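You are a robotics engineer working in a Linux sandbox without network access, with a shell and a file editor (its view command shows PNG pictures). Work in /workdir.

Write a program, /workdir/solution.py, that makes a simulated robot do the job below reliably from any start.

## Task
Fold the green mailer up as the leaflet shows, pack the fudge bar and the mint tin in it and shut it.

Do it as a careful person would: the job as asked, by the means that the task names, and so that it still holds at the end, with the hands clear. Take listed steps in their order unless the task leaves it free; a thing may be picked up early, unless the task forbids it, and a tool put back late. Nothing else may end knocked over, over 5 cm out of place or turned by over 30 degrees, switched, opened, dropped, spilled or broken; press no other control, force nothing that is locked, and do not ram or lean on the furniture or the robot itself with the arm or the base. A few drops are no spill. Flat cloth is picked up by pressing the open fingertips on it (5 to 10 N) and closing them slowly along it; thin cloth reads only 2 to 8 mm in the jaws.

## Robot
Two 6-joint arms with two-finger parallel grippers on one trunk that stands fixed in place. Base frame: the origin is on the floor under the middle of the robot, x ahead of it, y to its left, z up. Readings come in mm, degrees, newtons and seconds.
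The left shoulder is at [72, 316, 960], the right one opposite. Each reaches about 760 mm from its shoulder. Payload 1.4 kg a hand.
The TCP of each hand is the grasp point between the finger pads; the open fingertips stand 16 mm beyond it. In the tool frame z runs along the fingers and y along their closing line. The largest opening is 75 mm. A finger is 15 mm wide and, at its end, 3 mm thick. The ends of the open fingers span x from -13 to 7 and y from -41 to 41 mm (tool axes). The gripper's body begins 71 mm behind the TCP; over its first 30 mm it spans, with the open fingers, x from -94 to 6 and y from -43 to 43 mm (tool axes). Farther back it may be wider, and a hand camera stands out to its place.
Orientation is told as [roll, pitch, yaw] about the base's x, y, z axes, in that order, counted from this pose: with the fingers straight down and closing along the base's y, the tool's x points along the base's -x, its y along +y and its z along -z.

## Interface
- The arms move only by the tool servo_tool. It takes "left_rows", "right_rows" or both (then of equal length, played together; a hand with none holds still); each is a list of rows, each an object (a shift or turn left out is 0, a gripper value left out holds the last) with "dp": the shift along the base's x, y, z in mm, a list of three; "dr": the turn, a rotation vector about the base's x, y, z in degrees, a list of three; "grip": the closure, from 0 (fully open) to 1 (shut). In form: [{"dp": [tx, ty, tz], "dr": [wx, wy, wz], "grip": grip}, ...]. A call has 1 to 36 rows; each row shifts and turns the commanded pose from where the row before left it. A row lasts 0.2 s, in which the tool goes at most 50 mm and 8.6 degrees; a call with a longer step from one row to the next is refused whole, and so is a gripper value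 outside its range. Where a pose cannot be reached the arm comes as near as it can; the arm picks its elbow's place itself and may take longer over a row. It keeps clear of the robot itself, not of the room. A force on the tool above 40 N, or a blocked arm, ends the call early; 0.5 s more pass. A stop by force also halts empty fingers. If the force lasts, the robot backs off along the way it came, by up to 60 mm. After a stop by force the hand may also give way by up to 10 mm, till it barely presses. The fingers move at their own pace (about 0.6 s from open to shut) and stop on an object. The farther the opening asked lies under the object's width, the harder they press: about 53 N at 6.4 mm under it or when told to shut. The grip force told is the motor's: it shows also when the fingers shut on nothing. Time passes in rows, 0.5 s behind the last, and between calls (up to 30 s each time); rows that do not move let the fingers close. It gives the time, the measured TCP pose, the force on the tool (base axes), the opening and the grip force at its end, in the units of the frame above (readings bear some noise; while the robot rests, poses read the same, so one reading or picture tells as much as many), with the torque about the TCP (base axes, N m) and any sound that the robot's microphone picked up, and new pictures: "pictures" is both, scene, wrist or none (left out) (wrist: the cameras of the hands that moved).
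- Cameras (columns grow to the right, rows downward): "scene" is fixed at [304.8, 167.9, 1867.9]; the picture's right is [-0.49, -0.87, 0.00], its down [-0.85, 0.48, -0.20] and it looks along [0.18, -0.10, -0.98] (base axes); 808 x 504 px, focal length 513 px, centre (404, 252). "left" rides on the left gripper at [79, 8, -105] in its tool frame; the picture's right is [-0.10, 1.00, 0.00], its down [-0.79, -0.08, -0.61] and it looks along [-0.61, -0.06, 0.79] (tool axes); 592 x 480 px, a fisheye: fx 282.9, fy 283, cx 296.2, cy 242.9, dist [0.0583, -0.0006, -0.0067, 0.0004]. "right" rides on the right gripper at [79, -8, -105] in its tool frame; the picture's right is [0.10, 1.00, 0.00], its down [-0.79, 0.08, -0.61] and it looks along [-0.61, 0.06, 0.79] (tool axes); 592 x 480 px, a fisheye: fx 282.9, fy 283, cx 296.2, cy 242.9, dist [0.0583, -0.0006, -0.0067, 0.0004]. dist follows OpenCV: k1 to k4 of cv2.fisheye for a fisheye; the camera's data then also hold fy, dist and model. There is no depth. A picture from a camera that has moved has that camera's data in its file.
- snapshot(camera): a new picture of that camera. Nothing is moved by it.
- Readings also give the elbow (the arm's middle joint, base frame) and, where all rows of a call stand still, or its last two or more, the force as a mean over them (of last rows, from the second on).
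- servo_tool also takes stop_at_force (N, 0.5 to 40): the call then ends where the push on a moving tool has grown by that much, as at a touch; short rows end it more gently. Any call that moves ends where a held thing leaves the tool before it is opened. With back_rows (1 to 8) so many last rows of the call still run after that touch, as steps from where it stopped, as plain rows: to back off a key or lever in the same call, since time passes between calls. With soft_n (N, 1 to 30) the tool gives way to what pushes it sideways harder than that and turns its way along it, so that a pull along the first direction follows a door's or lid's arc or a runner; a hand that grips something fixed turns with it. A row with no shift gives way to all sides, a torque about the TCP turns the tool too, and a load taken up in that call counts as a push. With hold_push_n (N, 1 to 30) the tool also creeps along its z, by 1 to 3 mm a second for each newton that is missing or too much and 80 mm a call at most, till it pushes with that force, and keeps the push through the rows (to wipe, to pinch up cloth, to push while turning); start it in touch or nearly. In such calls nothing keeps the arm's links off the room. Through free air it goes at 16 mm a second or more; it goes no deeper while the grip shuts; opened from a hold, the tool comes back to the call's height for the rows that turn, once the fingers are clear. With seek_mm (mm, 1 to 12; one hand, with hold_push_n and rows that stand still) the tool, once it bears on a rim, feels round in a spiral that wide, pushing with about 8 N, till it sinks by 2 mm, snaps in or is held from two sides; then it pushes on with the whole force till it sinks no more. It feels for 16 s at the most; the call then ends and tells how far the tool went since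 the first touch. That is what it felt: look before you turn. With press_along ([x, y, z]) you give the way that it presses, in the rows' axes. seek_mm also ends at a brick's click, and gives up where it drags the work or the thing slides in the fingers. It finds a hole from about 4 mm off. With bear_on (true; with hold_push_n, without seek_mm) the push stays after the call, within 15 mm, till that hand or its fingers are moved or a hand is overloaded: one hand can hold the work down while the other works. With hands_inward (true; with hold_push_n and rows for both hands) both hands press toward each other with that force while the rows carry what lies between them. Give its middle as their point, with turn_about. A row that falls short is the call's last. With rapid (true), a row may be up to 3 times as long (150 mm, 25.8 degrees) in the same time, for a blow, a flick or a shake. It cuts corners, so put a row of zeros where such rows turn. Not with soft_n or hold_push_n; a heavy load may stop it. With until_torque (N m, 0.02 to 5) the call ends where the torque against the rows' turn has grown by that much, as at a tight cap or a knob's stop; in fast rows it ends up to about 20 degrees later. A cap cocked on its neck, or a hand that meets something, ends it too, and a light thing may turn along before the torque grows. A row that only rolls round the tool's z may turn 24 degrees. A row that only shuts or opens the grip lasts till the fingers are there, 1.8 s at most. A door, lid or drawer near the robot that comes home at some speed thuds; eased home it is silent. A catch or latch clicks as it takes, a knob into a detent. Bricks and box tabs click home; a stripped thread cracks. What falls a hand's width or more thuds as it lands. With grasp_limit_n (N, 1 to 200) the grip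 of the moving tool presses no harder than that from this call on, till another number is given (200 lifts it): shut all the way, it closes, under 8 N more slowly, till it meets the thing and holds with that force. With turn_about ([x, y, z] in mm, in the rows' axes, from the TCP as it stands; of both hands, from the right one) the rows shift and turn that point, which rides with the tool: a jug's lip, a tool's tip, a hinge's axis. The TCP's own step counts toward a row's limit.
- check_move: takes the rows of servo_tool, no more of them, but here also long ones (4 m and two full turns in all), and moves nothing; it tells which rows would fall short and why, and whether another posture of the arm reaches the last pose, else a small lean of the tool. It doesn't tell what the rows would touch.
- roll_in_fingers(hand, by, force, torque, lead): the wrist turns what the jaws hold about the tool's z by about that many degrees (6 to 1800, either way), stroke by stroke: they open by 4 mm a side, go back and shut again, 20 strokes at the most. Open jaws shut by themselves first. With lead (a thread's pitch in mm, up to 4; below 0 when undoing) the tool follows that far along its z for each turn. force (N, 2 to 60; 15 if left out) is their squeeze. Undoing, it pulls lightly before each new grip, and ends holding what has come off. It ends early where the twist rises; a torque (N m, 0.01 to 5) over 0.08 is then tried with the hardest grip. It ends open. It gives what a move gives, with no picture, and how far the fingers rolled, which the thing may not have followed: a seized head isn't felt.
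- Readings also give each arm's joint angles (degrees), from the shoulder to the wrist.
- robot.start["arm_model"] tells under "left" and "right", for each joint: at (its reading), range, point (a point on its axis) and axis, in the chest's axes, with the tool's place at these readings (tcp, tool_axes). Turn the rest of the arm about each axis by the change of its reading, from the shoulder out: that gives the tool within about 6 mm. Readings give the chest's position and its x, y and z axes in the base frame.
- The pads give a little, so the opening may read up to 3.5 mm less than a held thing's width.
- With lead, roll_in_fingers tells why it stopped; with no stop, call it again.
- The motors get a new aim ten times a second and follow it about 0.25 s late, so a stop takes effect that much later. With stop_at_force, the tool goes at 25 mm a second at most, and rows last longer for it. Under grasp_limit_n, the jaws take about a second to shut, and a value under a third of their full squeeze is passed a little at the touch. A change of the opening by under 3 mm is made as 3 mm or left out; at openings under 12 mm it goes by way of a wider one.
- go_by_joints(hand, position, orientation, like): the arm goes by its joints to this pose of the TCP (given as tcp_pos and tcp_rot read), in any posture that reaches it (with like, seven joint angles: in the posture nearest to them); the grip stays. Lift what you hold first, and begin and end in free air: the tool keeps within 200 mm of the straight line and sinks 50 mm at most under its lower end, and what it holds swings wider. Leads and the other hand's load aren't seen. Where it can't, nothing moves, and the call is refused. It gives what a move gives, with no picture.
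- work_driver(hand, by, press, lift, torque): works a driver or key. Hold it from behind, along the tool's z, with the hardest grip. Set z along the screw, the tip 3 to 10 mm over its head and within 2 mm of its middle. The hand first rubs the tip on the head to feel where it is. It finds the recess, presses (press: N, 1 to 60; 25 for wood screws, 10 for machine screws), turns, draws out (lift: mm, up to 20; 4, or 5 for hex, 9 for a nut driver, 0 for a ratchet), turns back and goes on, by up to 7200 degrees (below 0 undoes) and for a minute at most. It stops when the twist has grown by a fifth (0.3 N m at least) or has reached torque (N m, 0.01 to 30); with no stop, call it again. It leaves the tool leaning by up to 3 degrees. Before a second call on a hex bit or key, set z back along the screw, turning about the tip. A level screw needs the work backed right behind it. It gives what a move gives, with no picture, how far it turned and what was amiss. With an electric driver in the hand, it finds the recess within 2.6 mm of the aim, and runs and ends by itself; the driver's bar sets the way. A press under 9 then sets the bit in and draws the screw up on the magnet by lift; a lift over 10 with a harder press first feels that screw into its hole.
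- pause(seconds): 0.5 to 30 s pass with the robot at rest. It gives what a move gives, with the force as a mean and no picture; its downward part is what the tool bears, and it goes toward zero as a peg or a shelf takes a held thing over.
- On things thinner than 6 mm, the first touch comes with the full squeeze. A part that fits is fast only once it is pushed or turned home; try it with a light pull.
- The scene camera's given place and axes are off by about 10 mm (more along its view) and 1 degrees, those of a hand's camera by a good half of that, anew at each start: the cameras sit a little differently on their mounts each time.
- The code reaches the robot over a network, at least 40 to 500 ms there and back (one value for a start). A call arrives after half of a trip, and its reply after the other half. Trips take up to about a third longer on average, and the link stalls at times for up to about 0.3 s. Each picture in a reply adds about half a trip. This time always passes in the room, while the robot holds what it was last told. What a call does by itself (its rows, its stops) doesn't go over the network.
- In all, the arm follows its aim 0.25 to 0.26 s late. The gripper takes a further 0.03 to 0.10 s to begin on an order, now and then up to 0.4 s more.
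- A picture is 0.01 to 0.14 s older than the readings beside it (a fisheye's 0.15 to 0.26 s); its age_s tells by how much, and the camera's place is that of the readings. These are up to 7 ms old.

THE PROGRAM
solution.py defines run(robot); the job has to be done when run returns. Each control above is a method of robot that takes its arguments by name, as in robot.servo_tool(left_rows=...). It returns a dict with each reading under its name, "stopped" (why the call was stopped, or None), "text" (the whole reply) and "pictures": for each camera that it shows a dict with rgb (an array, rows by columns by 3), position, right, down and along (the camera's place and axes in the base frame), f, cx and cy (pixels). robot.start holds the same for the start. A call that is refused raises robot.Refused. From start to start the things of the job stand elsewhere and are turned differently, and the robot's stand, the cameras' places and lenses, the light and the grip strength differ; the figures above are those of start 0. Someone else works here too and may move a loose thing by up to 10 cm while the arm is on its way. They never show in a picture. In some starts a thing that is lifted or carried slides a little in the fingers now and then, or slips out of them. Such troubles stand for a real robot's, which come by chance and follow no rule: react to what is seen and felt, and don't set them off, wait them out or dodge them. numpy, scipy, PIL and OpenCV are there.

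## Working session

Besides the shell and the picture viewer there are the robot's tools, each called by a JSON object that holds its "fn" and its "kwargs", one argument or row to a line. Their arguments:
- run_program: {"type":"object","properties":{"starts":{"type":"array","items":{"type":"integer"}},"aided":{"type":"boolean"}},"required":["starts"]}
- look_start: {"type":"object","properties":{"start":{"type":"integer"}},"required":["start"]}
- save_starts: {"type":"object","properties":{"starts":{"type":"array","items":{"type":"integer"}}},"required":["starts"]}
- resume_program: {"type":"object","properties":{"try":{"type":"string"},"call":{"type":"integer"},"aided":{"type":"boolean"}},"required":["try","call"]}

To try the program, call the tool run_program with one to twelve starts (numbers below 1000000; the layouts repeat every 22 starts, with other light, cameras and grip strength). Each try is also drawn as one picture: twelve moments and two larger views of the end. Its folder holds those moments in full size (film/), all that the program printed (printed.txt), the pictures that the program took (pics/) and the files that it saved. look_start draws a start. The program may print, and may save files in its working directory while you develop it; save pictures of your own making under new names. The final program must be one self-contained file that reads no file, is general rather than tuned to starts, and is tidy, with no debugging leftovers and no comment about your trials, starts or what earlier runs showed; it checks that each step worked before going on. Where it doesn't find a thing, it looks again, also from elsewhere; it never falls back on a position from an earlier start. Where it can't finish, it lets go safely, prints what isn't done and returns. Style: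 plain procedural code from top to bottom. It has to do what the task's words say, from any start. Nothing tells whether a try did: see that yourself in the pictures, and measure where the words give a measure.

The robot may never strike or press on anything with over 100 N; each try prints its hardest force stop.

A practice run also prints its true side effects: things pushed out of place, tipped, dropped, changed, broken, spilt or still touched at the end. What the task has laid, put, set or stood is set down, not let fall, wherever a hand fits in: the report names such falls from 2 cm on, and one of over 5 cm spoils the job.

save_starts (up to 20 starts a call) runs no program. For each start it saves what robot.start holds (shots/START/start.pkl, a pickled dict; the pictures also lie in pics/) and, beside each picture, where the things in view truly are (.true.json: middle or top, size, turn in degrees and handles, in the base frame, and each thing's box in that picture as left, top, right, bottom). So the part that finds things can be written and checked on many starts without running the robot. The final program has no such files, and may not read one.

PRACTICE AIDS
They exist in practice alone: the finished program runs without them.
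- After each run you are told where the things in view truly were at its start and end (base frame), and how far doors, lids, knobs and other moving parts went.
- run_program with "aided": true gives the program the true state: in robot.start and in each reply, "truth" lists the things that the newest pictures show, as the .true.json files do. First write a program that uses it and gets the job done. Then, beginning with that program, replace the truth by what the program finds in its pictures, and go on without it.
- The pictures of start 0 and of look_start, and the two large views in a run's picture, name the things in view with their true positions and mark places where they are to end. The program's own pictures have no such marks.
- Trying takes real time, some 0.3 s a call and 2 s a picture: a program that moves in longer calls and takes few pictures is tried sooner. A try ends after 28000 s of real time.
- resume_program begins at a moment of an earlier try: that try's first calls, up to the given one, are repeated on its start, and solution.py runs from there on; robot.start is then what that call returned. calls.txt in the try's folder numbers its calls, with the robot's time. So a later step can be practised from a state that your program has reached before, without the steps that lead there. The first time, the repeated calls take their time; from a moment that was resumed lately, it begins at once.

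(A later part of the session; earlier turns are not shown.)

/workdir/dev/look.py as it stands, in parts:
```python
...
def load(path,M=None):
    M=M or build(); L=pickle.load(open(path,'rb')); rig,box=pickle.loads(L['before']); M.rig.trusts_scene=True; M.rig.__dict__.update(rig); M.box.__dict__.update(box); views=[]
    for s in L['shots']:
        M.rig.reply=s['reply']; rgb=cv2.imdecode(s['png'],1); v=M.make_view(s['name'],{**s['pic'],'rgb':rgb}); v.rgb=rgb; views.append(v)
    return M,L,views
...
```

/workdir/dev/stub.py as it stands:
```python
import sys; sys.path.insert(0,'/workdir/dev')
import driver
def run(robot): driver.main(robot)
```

View /workdir/runs/089_start97/film.png

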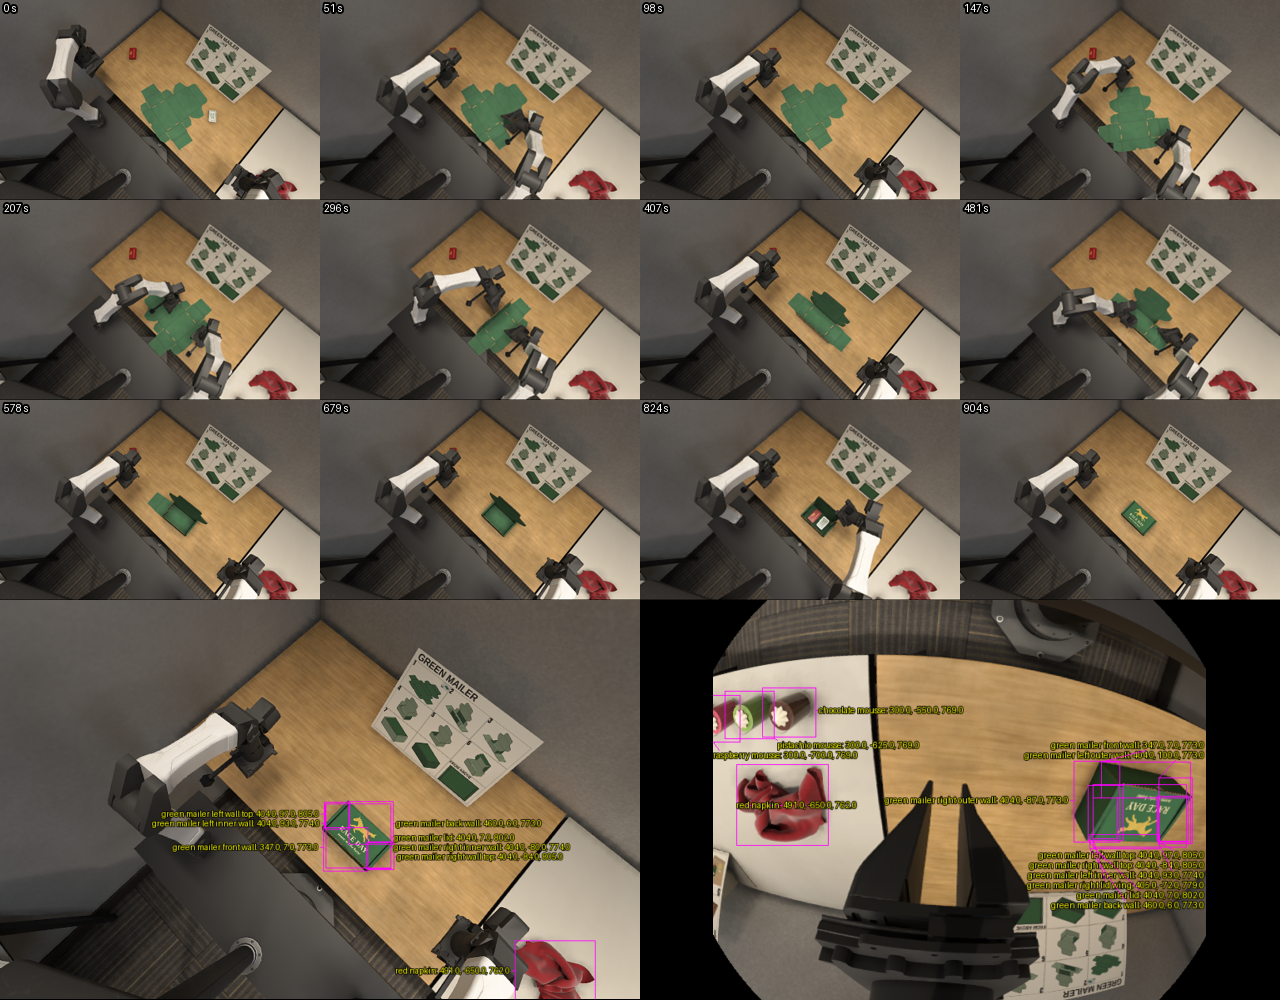

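```bash
cd /workdir && cat > dev/final.py <<'E'
"""close-ups of the last looks of runs: before the lid (scene), end (scene, left, right)"""
import sys,glob,json,cv2,numpy as np
def crop(f,P,half):
    c=json.load(open(f[:-4]+'.json')); im=cv2.imread(f)
    d=np.array(P)-c['position']; l=np.array([d@c['right'],d@c['down'],d@c['along']]); r=np.hypot(*l[:2])
    a=np.arctan2(r,l[2]); s=a*(1+.058*a*a) if 'dist' in c else np.tan(a)
    p=l[:2]/r*s*c['f']+[c['cx'],c['cy']]; h=int(c['f']*half/np.linalg.norm(d)*1.15)
    return cv2.resize(cv2.getRectSubPix(im,(2*h,2*h),tuple(map(float,p))),(220,220),interpolation=cv2.INTER_CUBIC)
cols=[]
for d in sys.argv[1:]:
    F={n:sorted(glob.glob(f'{d}/pics/*_{n}.png')) for n in('scene','left','right')}; P=(405,3,780)
    ims=[crop(F['scene'][-2],P,125),crop(F['scene'][-1],P,125),crop(F['left'][-1],P,100),crop(F['right'][-1],P,100)]
    cv2.putText(ims[0],d.split('start')[1],(4,20),0,.7,(255,255,255),2); cols.append(np.vstack(ims))
cv2.imwrite('/tmp/final.png',np.hstack(cols))
E
python3 dev/final.py runs/089_start*
```

```text
(no output)
```

View /tmp/final.png

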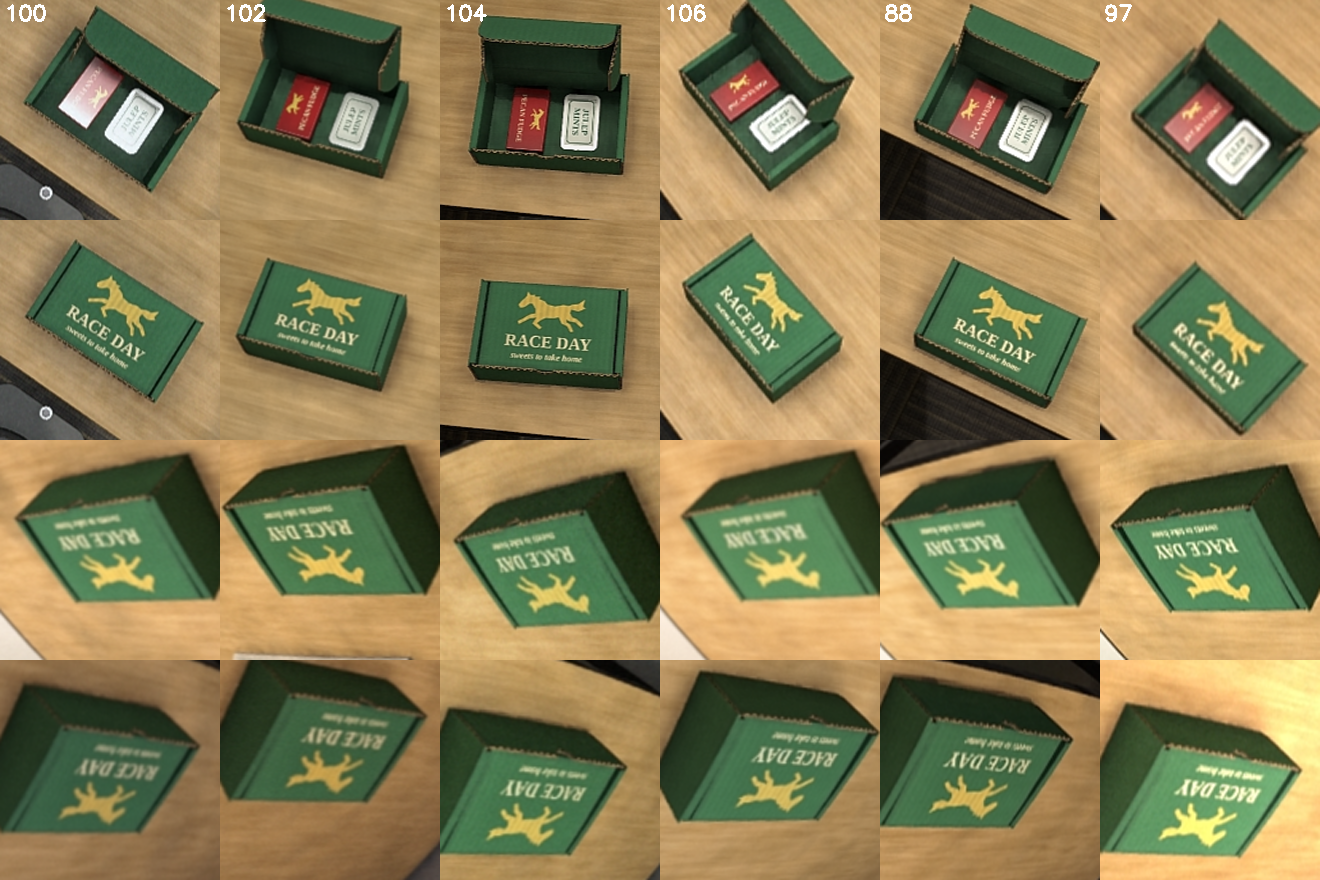

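{"fn": "run_program", "kwargs": {
  "starts": [20,21,89,101,105,107]
}}

```text
start 20: the program ran to its end; ended at 818 s after 431 calls; force stops 0; side effects: none; picture: runs/090_start20/film.png
truly, at the start (base frame, mm): green mailer middle [517.0, 91.0, 741.0], turned 17.0 degrees; fudge bar middle [502.0, 520.0, 749.0], turned 53.0 degrees; green mailer inside top [516.0, 95.0, 743.0], turned 17.0 degrees; mint tin middle [377.0, -140.0, 749.0], turned 109.0 degrees; green mailer left inner wall middle [331.0, 34.0, 741.0], turned to 0.0 degrees (shut 90.0, open 0.0); green mailer left wall top middle [364.0, 44.0, 741.0], turned to 0.0 degrees (shut 90.0, open 0.0); green mailer left outer wall middle [398.0, 54.0, 741.0], turned to -0.0 degrees (shut 90.0, open 0.0); green mailer left front ear middle [433.0, -25.0, 741.0], turned to -0.0 degrees (shut 90.0, open 0.0); green mailer left back ear middle [382.0, 140.0, 741.0], turned to 0.0 degrees (shut 90.0, open 0.0); green mailer left lid wing middle [365.0, 227.0, 741.0], turned to 0.0 degrees (shut 90.0, open 0.0); green mailer front wall middle [543.0, 7.0, 741.0], turned to 0.0 degrees (shut 90.0, open 0.0); green mailer lid middle [466.0, 258.0, 741.0], turned to -0.0 degrees (shut 90.0, open 0.0); green mailer back wall middle [491.0, 175.0, 741.0], turned to -0.0 degrees (shut 90.0, open 0.0); green mailer tuck flap middle [441.0, 337.0, 741.0], turned to -0.0 degrees (shut 90.0, open 0.0); green mailer right lid wing middle [566.0, 289.0, 741.0], turned to 0.0 degrees (shut 90.0, open 0.0); green mailer right back ear middle [601.0, 208.0, 741.0], turned to 0.0 degrees (shut 90.0, open 0.0)
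truly, at the end (base frame, mm): chocolate mousse middle [350.0, -550.0, 769.0], turned -90.0 degrees; green mailer left wall top middle [400.0, 96.0, 805.0], turned to 88.9 degrees (shut 90.0, open 0.0); green mailer right wall top middle [400.0, -85.0, 805.0], turned to 89.3 degrees (shut 90.0, open 0.0); green mailer left outer wall middle [400.0, 99.0, 773.0], turned to 89.6 degrees (shut 90.0, open 0.0); green mailer right outer wall middle [400.0, -88.0, 773.0], turned to 89.6 degrees (shut 90.0, open 0.0); green mailer left inner wall middle [400.0, 92.0, 774.0], turned to 90.5 degrees (shut 90.0, open 0.0); green mailer left lid wing middle [401.0, 84.0, 779.0], turned to 97.8 degrees (shut 90.0, open 0.0); green mailer right inner wall middle [400.0, -81.0, 774.0], turned to 90.0 degrees (shut 90.0, open 0.0); green mailer right lid wing middle [400.0, -73.0, 779.0], turned to 98.5 degrees (shut 90.0, open 0.0); pistachio mousse middle [350.0, -625.0, 769.0], turned -90.0 degrees; green mailer front wall middle [343.0, 6.0, 773.0], turned to 89.2 degrees (shut 90.0, open 0.0); green mailer lid middle [400.0, 6.0, 802.0], turned to 91.2 degrees (shut 90.0, open 0.0); green mailer tuck flap middle [346.0, 6.0, 772.0], turned to 88.4 degrees (shut 90.0, open 0.0); green mailer back wall middle [456.0, 5.0, 773.0], turned to 91.2 degrees (shut 90.0, open 0.0); raspberry mousse middle [350.0, -700.0, 769.0], turned -90.0 degrees; red napkin middle [541.0, -650.0, 762.0], its own corners [[464.0, -672.0, 745.0], [534.0, -744.0, 741.0], [616.0, -736.0, 772.0], [459.0, -535.0, 744.0]], 18% lying open
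truly, parts that move: green mailer left inner wall turns from 90 (shut) to 0 (open) degrees: 0 at the start, 0 to 107.5 on the way, 90.5 at the end; green mailer left wall top turns from 90 (shut) to 0 (open) degrees: 0 at the start, 0 to 89.2 on the way, 88.9 at the end; green mailer left outer wall turns from 90 (shut) to 0 (open) degrees: -0 at the start, -0 to 90.4 on the way, 89.6 at the end; green mailer left front ear turns from 90 (shut) to 0 (open) degrees: -0 at the start, -6.6 to 167.4 on the way, 89.5 at the end; green mailer left back ear turns from 90 (shut) to 0 (open) degrees: 0 at the start, -37 to 157.3 on the way, 89.5 at the end; green mailer left lid wing turns from 90 (shut) to 0 (open) degrees: 0 at the start, 0 to 172 on the way, 97.8 at the end; green mailer front wall turns from 90 (shut) to 0 (open) degrees: 0 at the start, 0 to 138.1 on the way, 89.2 at the end; green mailer lid turns from 90 (shut) to 0 (open) degrees: -0 at the start, -28.3 to 91.2 on the way, 91.2 at the end
The mailer is folded, packed and shut.

start 21: the program ran to its end; ended at 819 s after 410 calls; force stops 0; side effects: none; picture: runs/090_start21/film.png
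truly, at the start (base frame, mm): green mailer middle [437.0, -42.0, 741.0], turned -14.0 degrees; fudge bar middle [354.0, 331.0, 749.0], turned -177.0 degrees; green mailer inside top [438.0, -38.0, 743.0], turned -14.0 degrees; mint tin middle [349.0, -278.0, 749.0], turned 67.0 degrees; green mailer left front ear middle [305.0, -98.0, 741.0], turned to -0.0 degrees (shut 90.0, open 0.0); green mailer front wall middle [416.0, -127.0, 741.0], turned to 0.0 degrees (shut 90.0, open 0.0); green mailer left outer wall middle [316.0, -12.0, 741.0], turned to -0.0 degrees (shut 90.0, open 0.0); green mailer left wall top middle [282.0, -3.0, 741.0], turned to -0.0 degrees (shut 90.0, open 0.0); green mailer left inner wall middle [249.0, 5.0, 741.0], turned to -0.0 degrees (shut 90.0, open 0.0); green mailer left back ear middle [346.0, 70.0, 741.0], turned to 0.0 degrees (shut 90.0, open 0.0); green mailer right front ear middle [528.0, -153.0, 741.0], turned to -0.0 degrees (shut 90.0, open 0.0); green mailer left lid wing middle [377.0, 153.0, 741.0], turned to 0.0 degrees (shut 90.0, open 0.0); green mailer back wall middle [458.0, 44.0, 741.0], turned to -0.0 degrees (shut 90.0, open 0.0); green mailer right outer wall middle [559.0, -71.0, 741.0], turned to -0.0 degrees (shut 90.0, open 0.0); green mailer right wall top middle [593.0, -80.0, 741.0], turned to 0.0 degrees (shut 90.0, open 0.0); green mailer lid middle [479.0, 128.0, 741.0], turned to -0.0 degrees (shut 90.0, open 0.0)
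truly, at the end (base frame, mm): green mailer middle [399.0, 7.0, 741.0], turned -90.0 degrees; green mailer left wall top middle [400.0, 97.0, 805.0], turned to 88.1 degrees (shut 90.0, open 0.0); green mailer right wall top middle [399.0, -83.0, 805.0], turned to 88.5 degrees (shut 90.0, open 0.0); green mailer left outer wall middle [400.0, 101.0, 773.0], turned to 89.6 degrees (shut 90.0, open 0.0); green mailer left inner wall middle [399.0, 94.0, 774.0], turned to 91.3 degrees (shut 90.0, open 0.0); green mailer left lid wing middle [400.0, 86.0, 779.0], turned to 98.2 degrees (shut 90.0, open 0.0); green mailer right outer wall middle [399.0, -86.0, 773.0], turned to 89.6 degrees (shut 90.0, open 0.0); green mailer right inner wall middle [399.0, -79.0, 774.0], turned to 90.8 degrees (shut 90.0, open 0.0); green mailer right lid wing middle [400.0, -71.0, 779.0], turned to 98.7 degrees (shut 90.0, open 0.0); chocolate mousse middle [300.0, -650.0, 769.0], turned -90.0 degrees; green mailer front wall middle [342.0, 8.0, 773.0], turned to 89.2 degrees (shut 90.0, open 0.0); green mailer lid middle [399.0, 7.0, 802.0], turned to 91.2 degrees (shut 90.0, open 0.0); green mailer tuck flap middle [345.0, 7.0, 772.0], turned to 88.4 degrees (shut 90.0, open 0.0); green mailer back wall middle [455.0, 7.0, 773.0], turned to 91.2 degrees (shut 90.0, open 0.0); pistachio mousse middle [300.0, -725.0, 769.0], turned -90.0 degrees
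truly, parts that move: green mailer left front ear turns from 90 (shut) to 0 (open) degrees: -0 at the start, -9 to 156.9 on the way, 89.5 at the end; green mailer front wall turns from 90 (shut) to 0 (open) degrees: 0 at the start, 0 to 139.3 on the way, 89.2 at the end; green mailer left outer wall turns from 90 (shut) to 0 (open) degrees: -0 at the start, -0 to 90.4 on the way, 89.6 at the end; green mailer left wall top turns from 90 (shut) to 0 (open) degrees: -0 at the start, -0 to 90.7 on the way, 88.1 at the end; green mailer left inner wall turns from 90 (shut) to 0 (open) degrees: -0 at the start, -0 to 107.8 on the way, 91.3 at the end; green mailer left back ear turns from 90 (shut) to 0 (open) degrees: 0 at the start, -33.2 to 156.6 on the way, 89.5 at the end; green mailer right front ear turns from 90 (shut) to 0 (open) degrees: -0 at the start, -9 to 163.5 on the way, 89.5 at the end; green mailer left lid wing turns from 90 (shut) to 0 (open) degrees: 0 at the start, 0 to 172 on the way, 98.2 at the end
The mailer is folded, packed and shut.

start 89: the program ran to its end; ended at 931 s after 405 calls; force stops 0; side effects: none; picture: runs/090_start89/film.png
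truly, at the start (base frame, mm): green mailer middle [363.0, 119.0, 741.0], turned -176.0 degrees; fudge bar middle [277.0, 330.0, 749.0], turned 164.0 degrees; green mailer inside top [363.0, 115.0, 743.0], turned -176.0 degrees; mint tin middle [360.0, -280.0, 749.0], turned -88.0 degrees; green mailer front wall middle [357.0, 206.0, 741.0], turned to 0.0 degrees (shut 90.0, open 0.0); green mailer right lid wing middle [270.0, -63.0, 741.0], turned to 0.0 degrees (shut 90.0, open 0.0); green mailer lid middle [375.0, -55.0, 741.0], turned to -0.0 degrees (shut 90.0, open 0.0); green mailer tuck flap middle [381.0, -138.0, 741.0], turned to -0.0 degrees (shut 90.0, open 0.0); green mailer left front ear middle [472.0, 213.0, 741.0], turned to -0.0 degrees (shut 90.0, open 0.0); green mailer back wall middle [369.0, 31.0, 741.0], turned to -0.0 degrees (shut 90.0, open 0.0); green mailer right back ear middle [254.0, 25.0, 741.0], turned to 0.0 degrees (shut 90.0, open 0.0); green mailer right front ear middle [243.0, 198.0, 741.0], turned to -0.0 degrees (shut 90.0, open 0.0); green mailer left lid wing middle [480.0, -48.0, 741.0], turned to 0.0 degrees (shut 90.0, open 0.0); green mailer left outer wall middle [488.0, 128.0, 741.0], turned to -0.0 degrees (shut 90.0, open 0.0); green mailer right outer wall middle [238.0, 110.0, 741.0], turned to -0.0 degrees (shut 90.0, open 0.0); green mailer left wall top middle [523.0, 130.0, 741.0], turned to 0.0 degrees (shut 90.0, open 0.0)
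truly, at the end (base frame, mm): green mailer left wall top middle [403.0, 93.0, 805.0], turned to 89.1 degrees (shut 90.0, open 0.0); green mailer right wall top middle [403.0, -87.0, 805.0], turned to 89.0 degrees (shut 90.0, open 0.0); green mailer left outer wall middle [403.0, 96.0, 773.0], turned to 89.6 degrees (shut 90.0, open 0.0); green mailer left inner wall middle [403.0, 89.0, 774.0], turned to 90.3 degrees (shut 90.0, open 0.0); green mailer left lid wing middle [404.0, 81.0, 779.0], turned to 98.9 degrees (shut 90.0, open 0.0); green mailer right outer wall middle [403.0, -91.0, 773.0], turned to 89.6 degrees (shut 90.0, open 0.0); green mailer right inner wall middle [403.0, -83.0, 774.0], turned to 90.3 degrees (shut 90.0, open 0.0); green mailer right lid wing middle [404.0, -75.0, 779.0], turned to 99.9 degrees (shut 90.0, open 0.0); chocolate mousse middle [250.0, -650.0, 769.0], turned -90.0 degrees; green mailer lid middle [403.0, 3.0, 802.0], turned to 91.2 degrees (shut 90.0, open 0.0); green mailer front wall middle [346.0, 3.0, 773.0], turned to 89.2 degrees (shut 90.0, open 0.0); green mailer tuck flap middle [349.0, 3.0, 772.0], turned to 88.4 degrees (shut 90.0, open 0.0); green mailer back wall middle [459.0, 3.0, 773.0], turned to 91.2 degrees (shut 90.0, open 0.0); pistachio mousse middle [250.0, -725.0, 769.0], turned -90.0 degrees
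truly, parts that move: green mailer front wall turns from 90 (shut) to 0 (open) degrees: 0 at the start, 0 to 140 on the way, 89.2 at the end; green mailer right lid wing turns from 90 (shut) to 0 (open) degrees: 0 at the start, 0 to 172 on the way, 99.9 at the end; green mailer lid turns from 90 (shut) to 0 (open) degrees: -0 at the start, -29.8 to 91.2 on the way, 91.2 at the end; green mailer tuck flap turns from 90 (shut) to 0 (open) degrees: -0 at the start, -0 to 115.4 on the way, 88.4 at the end; green mailer left front ear turns from 90 (shut) to 0 (open) degrees: -0 at the start, -10.6 to 163.9 on the way, 89.5 at the end; green mailer back wall turns from 90 (shut) to 0 (open) degrees: -0 at the start, -0 to 152.6 on the way, 91.2 at the end; green mailer right back ear turns from 90 (shut) to 0 (open) degrees: 0 at the start, -44.3 to 154.3 on the way, 89.5 at the end; green mailer right front ear turns from 90 (shut) to 0 (open) degrees: -0 at the start, -10.6 to 164.4 on the way, 89.5 at the end
The mailer is folded, packed and shut.

start 101: the program ran to its end; ended at 812 s after 428 calls; force stops 0; side effects: none; picture: runs/090_start101/film.png
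truly, at the start (base frame, mm): green mailer middle [401.0, 46.0, 741.0], turned -73.0 degrees; fudge bar middle [503.0, 413.0, 749.0], turned 114.0 degrees; green mailer inside top [405.0, 47.0, 743.0], turned -73.0 degrees; mint tin middle [412.0, -285.0, 749.0], turned 178.0 degrees; green mailer left outer wall middle [365.0, 165.0, 741.0], turned to -0.0 degrees (shut 90.0, open 0.0); green mailer left wall top middle [356.0, 199.0, 741.0], turned to 0.0 degrees (shut 90.0, open 0.0); green mailer left inner wall middle [346.0, 232.0, 741.0], turned to 0.0 degrees (shut 90.0, open 0.0); green mailer left front ear middle [285.0, 131.0, 741.0], turned to -0.0 degrees (shut 90.0, open 0.0); green mailer left back ear middle [451.0, 180.0, 741.0], turned to 0.0 degrees (shut 90.0, open 0.0); green mailer right front ear middle [351.0, -89.0, 741.0], turned to -0.0 degrees (shut 90.0, open 0.0); green mailer front wall middle [317.0, 21.0, 741.0], turned to 0.0 degrees (shut 90.0, open 0.0); green mailer back wall middle [486.0, 71.0, 741.0], turned to -0.0 degrees (shut 90.0, open 0.0); green mailer left lid wing middle [539.0, 196.0, 741.0], turned to 0.0 degrees (shut 90.0, open 0.0); green mailer right outer wall middle [437.0, -74.0, 741.0], turned to -0.0 degrees (shut 90.0, open 0.0); green mailer right wall top middle [446.0, -108.0, 741.0], turned to 0.0 degrees (shut 90.0, open 0.0); green mailer lid middle [568.0, 95.0, 741.0], turned to -0.0 degrees (shut 90.0, open 0.0)
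truly, at the end (base frame, mm): green mailer right wall top middle [410.0, -87.0, 805.0], turned to 88.4 degrees (shut 90.0, open 0.0); green mailer left wall top middle [411.0, 93.0, 805.0], turned to 88.6 degrees (shut 90.0, open 0.0); green mailer right outer wall middle [410.0, -90.0, 773.0], turned to 89.6 degrees (shut 90.0, open 0.0); green mailer left outer wall middle [411.0, 97.0, 773.0], turned to 89.6 degrees (shut 90.0, open 0.0); green mailer right inner wall middle [410.0, -83.0, 774.0], turned to 91.0 degrees (shut 90.0, open 0.0); green mailer right lid wing middle [411.0, -75.0, 779.0], turned to 98.9 degrees (shut 90.0, open 0.0); green mailer left inner wall middle [411.0, 89.0, 774.0], turned to 90.8 degrees (shut 90.0, open 0.0); green mailer left lid wing middle [412.0, 82.0, 779.0], turned to 98.2 degrees (shut 90.0, open 0.0); green mailer lid middle [411.0, 3.0, 802.0], turned to 91.3 degrees (shut 90.0, open 0.0); green mailer front wall middle [354.0, 3.0, 773.0], turned to 89.3 degrees (shut 90.0, open 0.0); chocolate mousse middle [350.0, -650.0, 769.0], turned -90.0 degrees; green mailer back wall middle [467.0, 3.0, 773.0], turned to 91.1 degrees (shut 90.0, open 0.0); pistachio mousse middle [350.0, -725.0, 769.0], turned -90.0 degrees
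truly, parts that move: green mailer left outer wall turns from 90 (shut) to 0 (open) degrees: -0 at the start, -0.3 to 90.4 on the way, 89.6 at the end; green mailer left wall top turns from 90 (shut) to 0 (open) degrees: 0 at the start, -0.1 to 89.1 on the way, 88.6 at the end; green mailer left inner wall turns from 90 (shut) to 0 (open) degrees: 0 at the start, -0.1 to 107.2 on the way, 90.8 at the end; green mailer left front ear turns from 90 (shut) to 0 (open) degrees: -0 at the start, -7.9 to 163.4 on the way, 89.5 at the end; green mailer left back ear turns from 90 (shut) to 0 (open) degrees: 0 at the start, -27.8 to 153.6 on the way, 89.5 at the end; green mailer right front ear turns from 90 (shut) to 0 (open) degrees: -0 at the start, -7.9 to 160.7 on the way, 89.5 at the end; green mailer front wall turns from 90 (shut) to 0 (open) degrees: 0 at the start, 0 to 138.7 on the way, 89.3 at the end; green mailer back wall turns from 90 (shut) to 0 (open) degrees: -0 at the start, -0.1 to 148.2 on the way, 91.1 at the end
The mailer is folded, packed and shut.

start 105: the program ran to its end; ended at 876 s after 453 calls; force stops 0; side effects: none; picture: runs/090_start105/film.png
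truly, at the start (base frame, mm): green mailer middle [447.0, 124.0, 741.0], turned -66.0 degrees; fudge bar middle [381.0, 483.0, 749.0], turned 41.0 degrees; green mailer inside top [451.0, 126.0, 743.0], turned -66.0 degrees; mint tin middle [389.0, -149.0, 749.0], turned 63.0 degrees; green mailer right front ear middle [415.0, -16.0, 741.0], turned to -0.0 degrees (shut 90.0, open 0.0); green mailer front wall middle [367.0, 89.0, 741.0], turned to 0.0 degrees (shut 90.0, open 0.0); green mailer left front ear middle [322.0, 194.0, 741.0], turned to -0.0 degrees (shut 90.0, open 0.0); green mailer right outer wall middle [498.0, 10.0, 741.0], turned to -0.0 degrees (shut 90.0, open 0.0); green mailer right wall top middle [512.0, -22.0, 741.0], turned to 0.0 degrees (shut 90.0, open 0.0); green mailer right inner wall middle [526.0, -53.0, 741.0], turned to 0.0 degrees (shut 90.0, open 0.0); green mailer left outer wall middle [397.0, 239.0, 741.0], turned to -0.0 degrees (shut 90.0, open 0.0); green mailer right back ear middle [573.0, 54.0, 741.0], turned to 0.0 degrees (shut 90.0, open 0.0); green mailer left wall top middle [383.0, 271.0, 741.0], turned to 0.0 degrees (shut 90.0, open 0.0); green mailer back wall middle [528.0, 160.0, 741.0], turned to -0.0 degrees (shut 90.0, open 0.0); green mailer left inner wall middle [369.0, 302.0, 741.0], turned to 0.0 degrees (shut 90.0, open 0.0); green mailer left back ear middle [480.0, 265.0, 741.0], turned to 0.0 degrees (shut 90.0, open 0.0)
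truly, at the end (base frame, mm): green mailer right wall top middle [406.0, -87.0, 805.0], turned to 87.8 degrees (shut 90.0, open 0.0); green mailer left wall top middle [402.0, 94.0, 805.0], turned to 88.9 degrees (shut 90.0, open 0.0); green mailer right outer wall middle [406.0, -90.0, 773.0], turned to 89.6 degrees (shut 90.0, open 0.0); green mailer left outer wall middle [402.0, 97.0, 773.0], turned to 89.6 degrees (shut 90.0, open 0.0); green mailer right inner wall middle [406.0, -83.0, 774.0], turned to 91.5 degrees (shut 90.0, open 0.0); green mailer right lid wing middle [407.0, -75.0, 779.0], turned to 98.8 degrees (shut 90.0, open 0.0); green mailer left inner wall middle [402.0, 90.0, 774.0], turned to 90.4 degrees (shut 90.0, open 0.0); green mailer left lid wing middle [403.0, 82.0, 779.0], turned to 98.4 degrees (shut 90.0, open 0.0); chocolate mousse middle [350.0, -600.0, 769.0], turned -90.0 degrees; green mailer front wall middle [347.0, 2.0, 773.0], turned to 89.2 degrees (shut 90.0, open 0.0); green mailer tuck flap middle [350.0, 2.0, 772.0], turned to 88.4 degrees (shut 90.0, open 0.0); green mailer lid middle [404.0, 4.0, 802.0], turned to 91.2 degrees (shut 90.0, open 0.0); green mailer back wall middle [460.0, 5.0, 773.0], turned to 91.2 degrees (shut 90.0, open 0.0); pistachio mousse middle [350.0, -675.0, 769.0], turned -90.0 degrees
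truly, parts that move: green mailer right front ear turns from 90 (shut) to 0 (open) degrees: -0 at the start, -9.8 to 149.6 on the way, 89.5 at the end; green mailer front wall turns from 90 (shut) to 0 (open) degrees: 0 at the start, 0 to 139.6 on the way, 89.2 at the end; green mailer left front ear turns from 90 (shut) to 0 (open) degrees: -0 at the start, -9.8 to 161.3 on the way, 89.5 at the end; green mailer right outer wall turns from 90 (shut) to 0 (open) degrees: -0 at the start, -0 to 90.4 on the way, 89.6 at the end; green mailer right wall top turns from 90 (shut) to 0 (open) degrees: 0 at the start, 0 to 88.8 on the way, 87.8 at the end; green mailer right inner wall turns from 90 (shut) to 0 (open) degrees: 0 at the start, 0 to 110.7 on the way, 91.5 at the end; green mailer left outer wall turns from 90 (shut) to 0 (open) degrees: -0 at the start, -0 to 90.4 on the way, 89.6 at the end; green mailer right back ear turns from 90 (shut) to 0 (open) degrees: 0 at the start, -31 to 156.9 on the way, 89.5 at the end
While packing the fudge bar: the left hand hasn't got the fudge bar.
The mailer is folded, packed and shut.

start 107: the program ran to its end; ended at 974 s after 445 calls; force stops 0; side effects: none; picture: runs/090_start107/film.png
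truly, at the start (base frame, mm): green mailer middle [354.0, -18.0, 741.0], turned -86.0 degrees; fudge bar middle [378.0, 290.0, 749.0], turned 132.0 degrees; green mailer inside top [358.0, -18.0, 743.0], turned -86.0 degrees; mint tin middle [559.0, -205.0, 749.0], turned 85.0 degrees; green mailer left wall top middle [344.0, 141.0, 741.0], turned to 0.0 degrees (shut 90.0, open 0.0); green mailer left outer wall middle [346.0, 107.0, 741.0], turned to -0.0 degrees (shut 90.0, open 0.0); green mailer left inner wall middle [342.0, 176.0, 741.0], turned to 0.0 degrees (shut 90.0, open 0.0); green mailer left front ear middle [260.0, 91.0, 741.0], turned to -0.0 degrees (shut 90.0, open 0.0); green mailer left back ear middle [433.0, 102.0, 741.0], turned to 0.0 degrees (shut 90.0, open 0.0); green mailer front wall middle [267.0, -24.0, 741.0], turned to 0.0 degrees (shut 90.0, open 0.0); green mailer back wall middle [442.0, -12.0, 741.0], turned to -0.0 degrees (shut 90.0, open 0.0); chocolate mousse middle [300.0, -700.0, 769.0], turned -90.0 degrees; green mailer left lid wing middle [522.0, 98.0, 741.0], turned to 0.0 degrees (shut 90.0, open 0.0); green mailer right inner wall middle [367.0, -212.0, 741.0], turned to 0.0 degrees (shut 90.0, open 0.0); green mailer lid middle [528.0, -7.0, 741.0], turned to -0.0 degrees (shut 90.0, open 0.0); green mailer right front ear middle [275.0, -138.0, 741.0], turned to -0.0 degrees (shut 90.0, open 0.0)
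truly, at the end (base frame, mm): green mailer middle [410.0, 5.0, 741.0], turned -88.0 degrees; green mailer left wall top middle [407.0, 95.0, 805.0], turned to 89.3 degrees (shut 90.0, open 0.0); green mailer right wall top middle [412.0, -85.0, 805.0], turned to 88.9 degrees (shut 90.0, open 0.0); green mailer left outer wall middle [407.0, 99.0, 773.0], turned to 89.6 degrees (shut 90.0, open 0.0); green mailer right outer wall middle [412.0, -89.0, 773.0], turned to 89.6 degrees (shut 90.0, open 0.0); green mailer left inner wall middle [407.0, 91.0, 774.0], turned to 90.1 degrees (shut 90.0, open 0.0); green mailer right inner wall middle [412.0, -81.0, 774.0], turned to 90.4 degrees (shut 90.0, open 0.0); green mailer left lid wing middle [409.0, 83.0, 779.0], turned to 99.0 degrees (shut 90.0, open 0.0); green mailer right lid wing middle [413.0, -73.0, 779.0], turned to 99.0 degrees (shut 90.0, open 0.0); green mailer lid middle [410.0, 5.0, 802.0], turned to 91.2 degrees (shut 90.0, open 0.0); green mailer front wall middle [353.0, 3.0, 773.0], turned to 89.2 degrees (shut 90.0, open 0.0); green mailer tuck flap middle [356.0, 4.0, 772.0], turned to 88.4 degrees (shut 90.0, open 0.0); green mailer back wall middle [465.0, 6.0, 773.0], turned to 91.2 degrees (shut 90.0, open 0.0); chocolate mousse middle [300.0, -700.0, 769.0], turned -90.0 degrees
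truly, parts that move: green mailer left wall top turns from 90 (shut) to 0 (open) degrees: 0 at the start, 0 to 89.6 on the way, 89.3 at the end; green mailer left outer wall turns from 90 (shut) to 0 (open) degrees: -0 at the start, -0.3 to 90.4 on the way, 89.6 at the end; green mailer left inner wall turns from 90 (shut) to 0 (open) degrees: 0 at the start, -0.1 to 110.5 on the way, 90.1 at the end; green mailer left front ear turns from 90 (shut) to 0 (open) degrees: -0 at the start, -7.5 to 162.1 on the way, 89.5 at the end; green mailer left back ear turns from 90 (shut) to 0 (open) degrees: 0 at the start, -32.6 to 156.5 on the way, 89.5 at the end; green mailer front wall turns from 90 (shut) to 0 (open) degrees: 0 at the start, 0 to 138.5 on the way, 89.2 at the end; green mailer back wall turns from 90 (shut) to 0 (open) degrees: -0 at the start, -0.1 to 149.5 on the way, 91.2 at the end; green mailer left lid wing turns from 90 (shut) to 0 (open) degrees: 0 at the start, 0 to 172 on the way, 99 at the end
The mailer is folded, packed and shut.
```

```bash
cd /workdir; python3 dev/final.py runs/090_start*; ls runs/090_start105/pics | grep png | tail -34 | tr '\n' ' '; grep -n "grasp_limit_n=5\|grasp_limit_n\": 5\|snapshot" runs/090_start105/calls.txt | tail -36 | cut -c1-100 | head -20; head -3 runs/090_start105/calls.txt | cut -c1-200
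```

```text
342_left.png 343_right.png 345_left.png 351_scene.png 352_left.png 353_right.png 355_left.png 364_scene.png 365_left.png 366_right.png 368_left.png 371_right.png 374_left.png 377_right.png 380_right.png 390_scene.png 391_left.png 392_right.png 394_left.png 397_right.png 400_left.png 403_right.png 428_scene.png 429_left.png 430_right.png 454_scene.png 455_left.png 456_right.png 471_scene.png 472_left.png 473_right.png 494_scene.png 495_left.png 496_right.png 267:267 530.4 s snapshot
301:301 594.2 s snapshot
302:302 594.4 s snapshot
303:303 594.5 s snapshot
305:305 598.2 s snapshot
311:311 613.5 s snapshot
312:312 613.6 s snapshot
313:313 613.8 s snapshot
315:315 618.1 s snapshot
324:324 641.9 s snapshot
325:325 642.0 s snapshot
326:326 642.1 s snapshot
328:328 645.3 s snapshot
331:331 649.6 s snapshot
334:334 655.5 s snapshot
337:337 660.3 s snapshot
340:340 667.8 s snapshot
349:349 689.0 s snapshot
350:350 689.1 s snapshot
351:351 689.3 s snapshot
1 2.4 s servo_tool
2 5.5 s servo_tool
3 5.6 s snapshot
```

View /tmp/final.png

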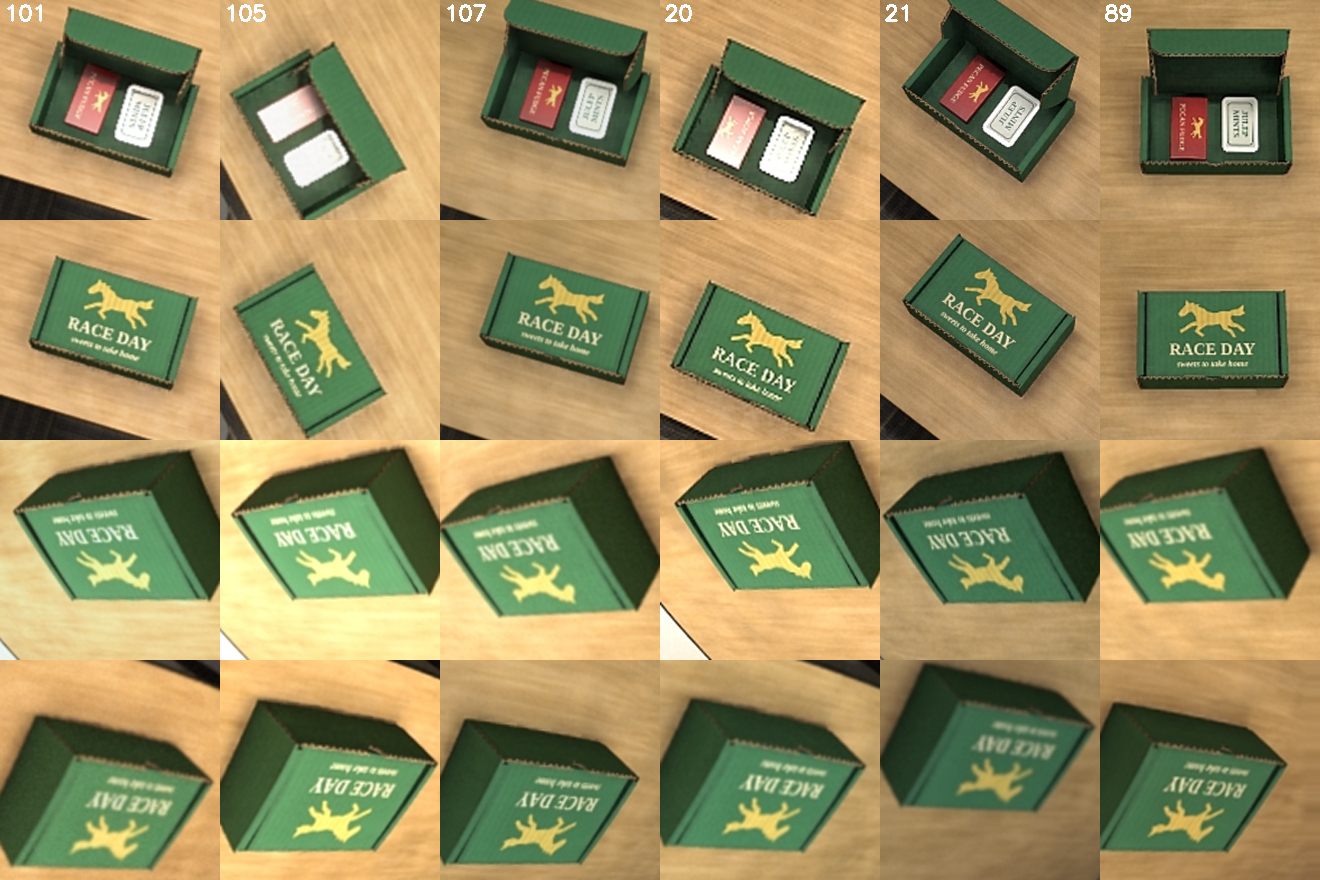

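```bash
cd /workdir/runs/090_start105/pics && python3 - <<'E'
import cv2,numpy as np
N=['342_left','345_left','352_left','355_left','364_scene','368_left','374_left','377_right','400_left']
I=[]
for n in N:
    im=cv2.imread(n+'.png')
    if 'scene' in n: im=im[:480,108:700]
    im=cv2.resize(im,(444,360),interpolation=cv2.INTER_AREA); cv2.putText(im,n,(4,20),0,.7,(0,255,255),2); I.append(im)
cv2.imwrite('/tmp/m.png',np.vstack([np.hstack(I[i:i+3]) for i in(0,3,6)]))
E
sed -n 300,326p ../calls.txt | tr '\n' ';'
```

```text
300 594.2 s servo_tool;301 594.2 s snapshot;302 594.4 s snapshot;303 594.5 s snapshot;304 598.2 s servo_tool;305 598.2 s snapshot;306 600.5 s servo_tool;307 607.3 s servo_tool;308 610.1 s servo_tool;309 610.9 s go_by_joints;310 613.4 s servo_tool;311 613.5 s snapshot;312 613.6 s snapshot;313 613.8 s snapshot;314 618.1 s servo_tool;315 618.1 s snapshot;316 620.2 s servo_tool;317 624.4 s servo_tool;318 630.2 s servo_tool;319 632.4 s servo_tool;320 633.8 s servo_tool;321 635.6 s servo_tool;322 637.4 s servo_tool;323 641.8 s servo_tool;324 641.9 s snapshot;325 642.0 s snapshot;326 642.1 s snapshot;
```

View /tmp/m.png

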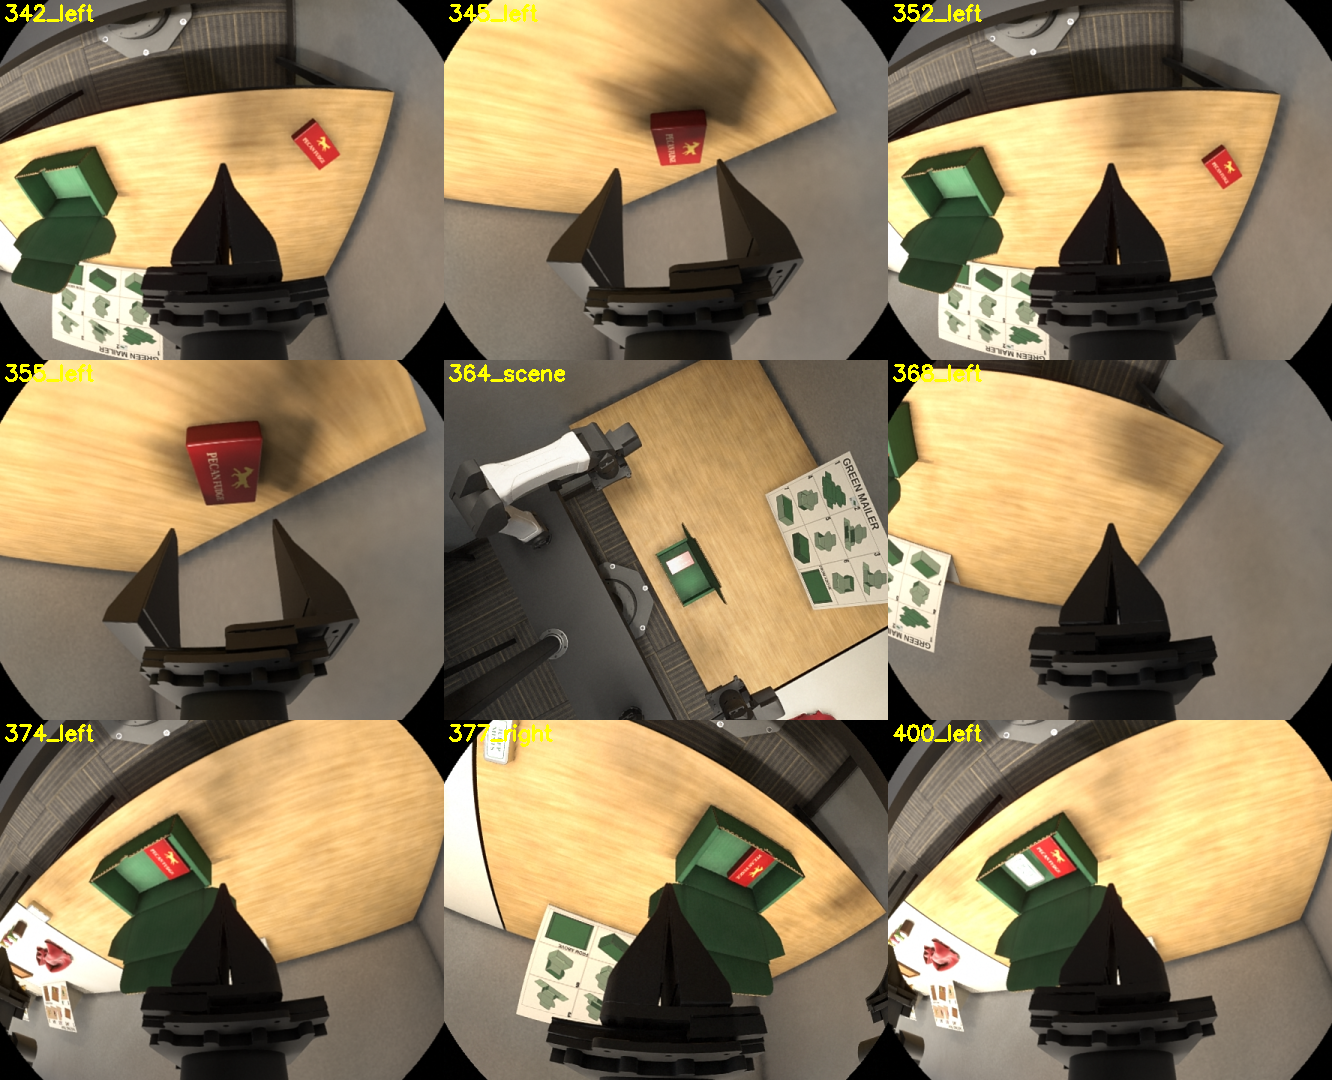

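```bash
cd /workdir; cp dev/stub.py solution.py
```

```text
(no output)
```

{"fn": "run_program", "kwargs": {
  "starts": [105],
  "aided": true
}}

```text
start 105: the program ran to its end; ended at 918 s after 480 calls; force stops 0; side effects: none; picture: runs/091_start105/film.png
truly, at the start (base frame, mm): green mailer middle [447.0, 124.0, 741.0], turned -66.0 degrees; fudge bar middle [381.0, 483.0, 749.0], turned 41.0 degrees; green mailer inside top [451.0, 126.0, 743.0], turned -66.0 degrees; mint tin middle [389.0, -149.0, 749.0], turned 63.0 degrees; green mailer right front ear middle [415.0, -16.0, 741.0], turned to -0.0 degrees (shut 90.0, open 0.0); green mailer front wall middle [367.0, 89.0, 741.0], turned to 0.0 degrees (shut 90.0, open 0.0); green mailer left front ear middle [322.0, 194.0, 741.0], turned to -0.0 degrees (shut 90.0, open 0.0); green mailer right outer wall middle [498.0, 10.0, 741.0], turned to -0.0 degrees (shut 90.0, open 0.0); green mailer right wall top middle [512.0, -22.0, 741.0], turned to 0.0 degrees (shut 90.0, open 0.0); green mailer right inner wall middle [526.0, -53.0, 741.0], turned to 0.0 degrees (shut 90.0, open 0.0); green mailer left outer wall middle [397.0, 239.0, 741.0], turned to -0.0 degrees (shut 90.0, open 0.0); green mailer right back ear middle [573.0, 54.0, 741.0], turned to 0.0 degrees (shut 90.0, open 0.0); green mailer left wall top middle [383.0, 271.0, 741.0], turned to 0.0 degrees (shut 90.0, open 0.0); green mailer back wall middle [528.0, 160.0, 741.0], turned to -0.0 degrees (shut 90.0, open 0.0); green mailer left inner wall middle [369.0, 302.0, 741.0], turned to 0.0 degrees (shut 90.0, open 0.0); green mailer left back ear middle [480.0, 265.0, 741.0], turned to 0.0 degrees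 (shut 90.0, open 0.0)
truly, at the end (base frame, mm): green mailer right wall top middle [408.0, -91.0, 805.0], turned to 88.5 degrees (shut 90.0, open 0.0); green mailer left wall top middle [404.0, 90.0, 805.0], turned to 89.2 degrees (shut 90.0, open 0.0); green mailer right outer wall middle [408.0, -94.0, 773.0], turned to 89.6 degrees (shut 90.0, open 0.0); green mailer right inner wall middle [408.0, -87.0, 774.0], turned to 90.8 degrees (shut 90.0, open 0.0); green mailer right lid wing middle [409.0, -81.0, 779.0], turned to 93.7 degrees (shut 90.0, open 0.0); green mailer left outer wall middle [404.0, 93.0, 773.0], turned to 89.6 degrees (shut 90.0, open 0.0); green mailer left inner wall middle [405.0, 86.0, 774.0], turned to 90.1 degrees (shut 90.0, open 0.0); green mailer left lid wing middle [406.0, 78.0, 779.0], turned to 98.5 degrees (shut 90.0, open 0.0); chocolate mousse middle [350.0, -600.0, 769.0], turned -90.0 degrees; green mailer front wall middle [349.0, -1.0, 773.0], turned to 89.2 degrees (shut 90.0, open 0.0); green mailer tuck flap middle [352.0, -1.0, 772.0], turned to 88.4 degrees (shut 90.0, open 0.0); green mailer lid middle [406.0, 0.0, 802.0], turned to 91.2 degrees (shut 90.0, open 0.0); pistachio mousse middle [350.0, -675.0, 769.0], turned -90.0 degrees; green mailer back wall middle [462.0, 1.0, 773.0], turned to 91.2 degrees (shut 90.0, open 0.0)
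truly, parts that move: green mailer right front ear turns from 90 (shut) to 0 (open) degrees: -0 at the start, -5.2 to 158.8 on the way, 89.5 at the end; green mailer front wall turns from 90 (shut) to 0 (open) degrees: 0 at the start, 0 to 137.4 on the way, 89.2 at the end; green mailer left front ear turns from 90 (shut) to 0 (open) degrees: -0 at the start, -5.2 to 167.6 on the way, 89.5 at the end; green mailer right outer wall turns from 90 (shut) to 0 (open) degrees: -0 at the start, -0 to 90.4 on the way, 89.6 at the end; green mailer right wall top turns from 90 (shut) to 0 (open) degrees: 0 at the start, 0 to 88.7 on the way, 88.5 at the end; green mailer right inner wall turns from 90 (shut) to 0 (open) degrees: 0 at the start, 0 to 110.1 on the way, 90.8 at the end; green mailer left outer wall turns from 90 (shut) to 0 (open) degrees: -0 at the start, -0 to 90.4 on the way, 89.6 at the end; green mailer right back ear turns from 90 (shut) to 0 (open) degrees: 0 at the start, -31.5 to 151.8 on the way, 89.5 at the end
The mailer is folded, packed and shut.
```

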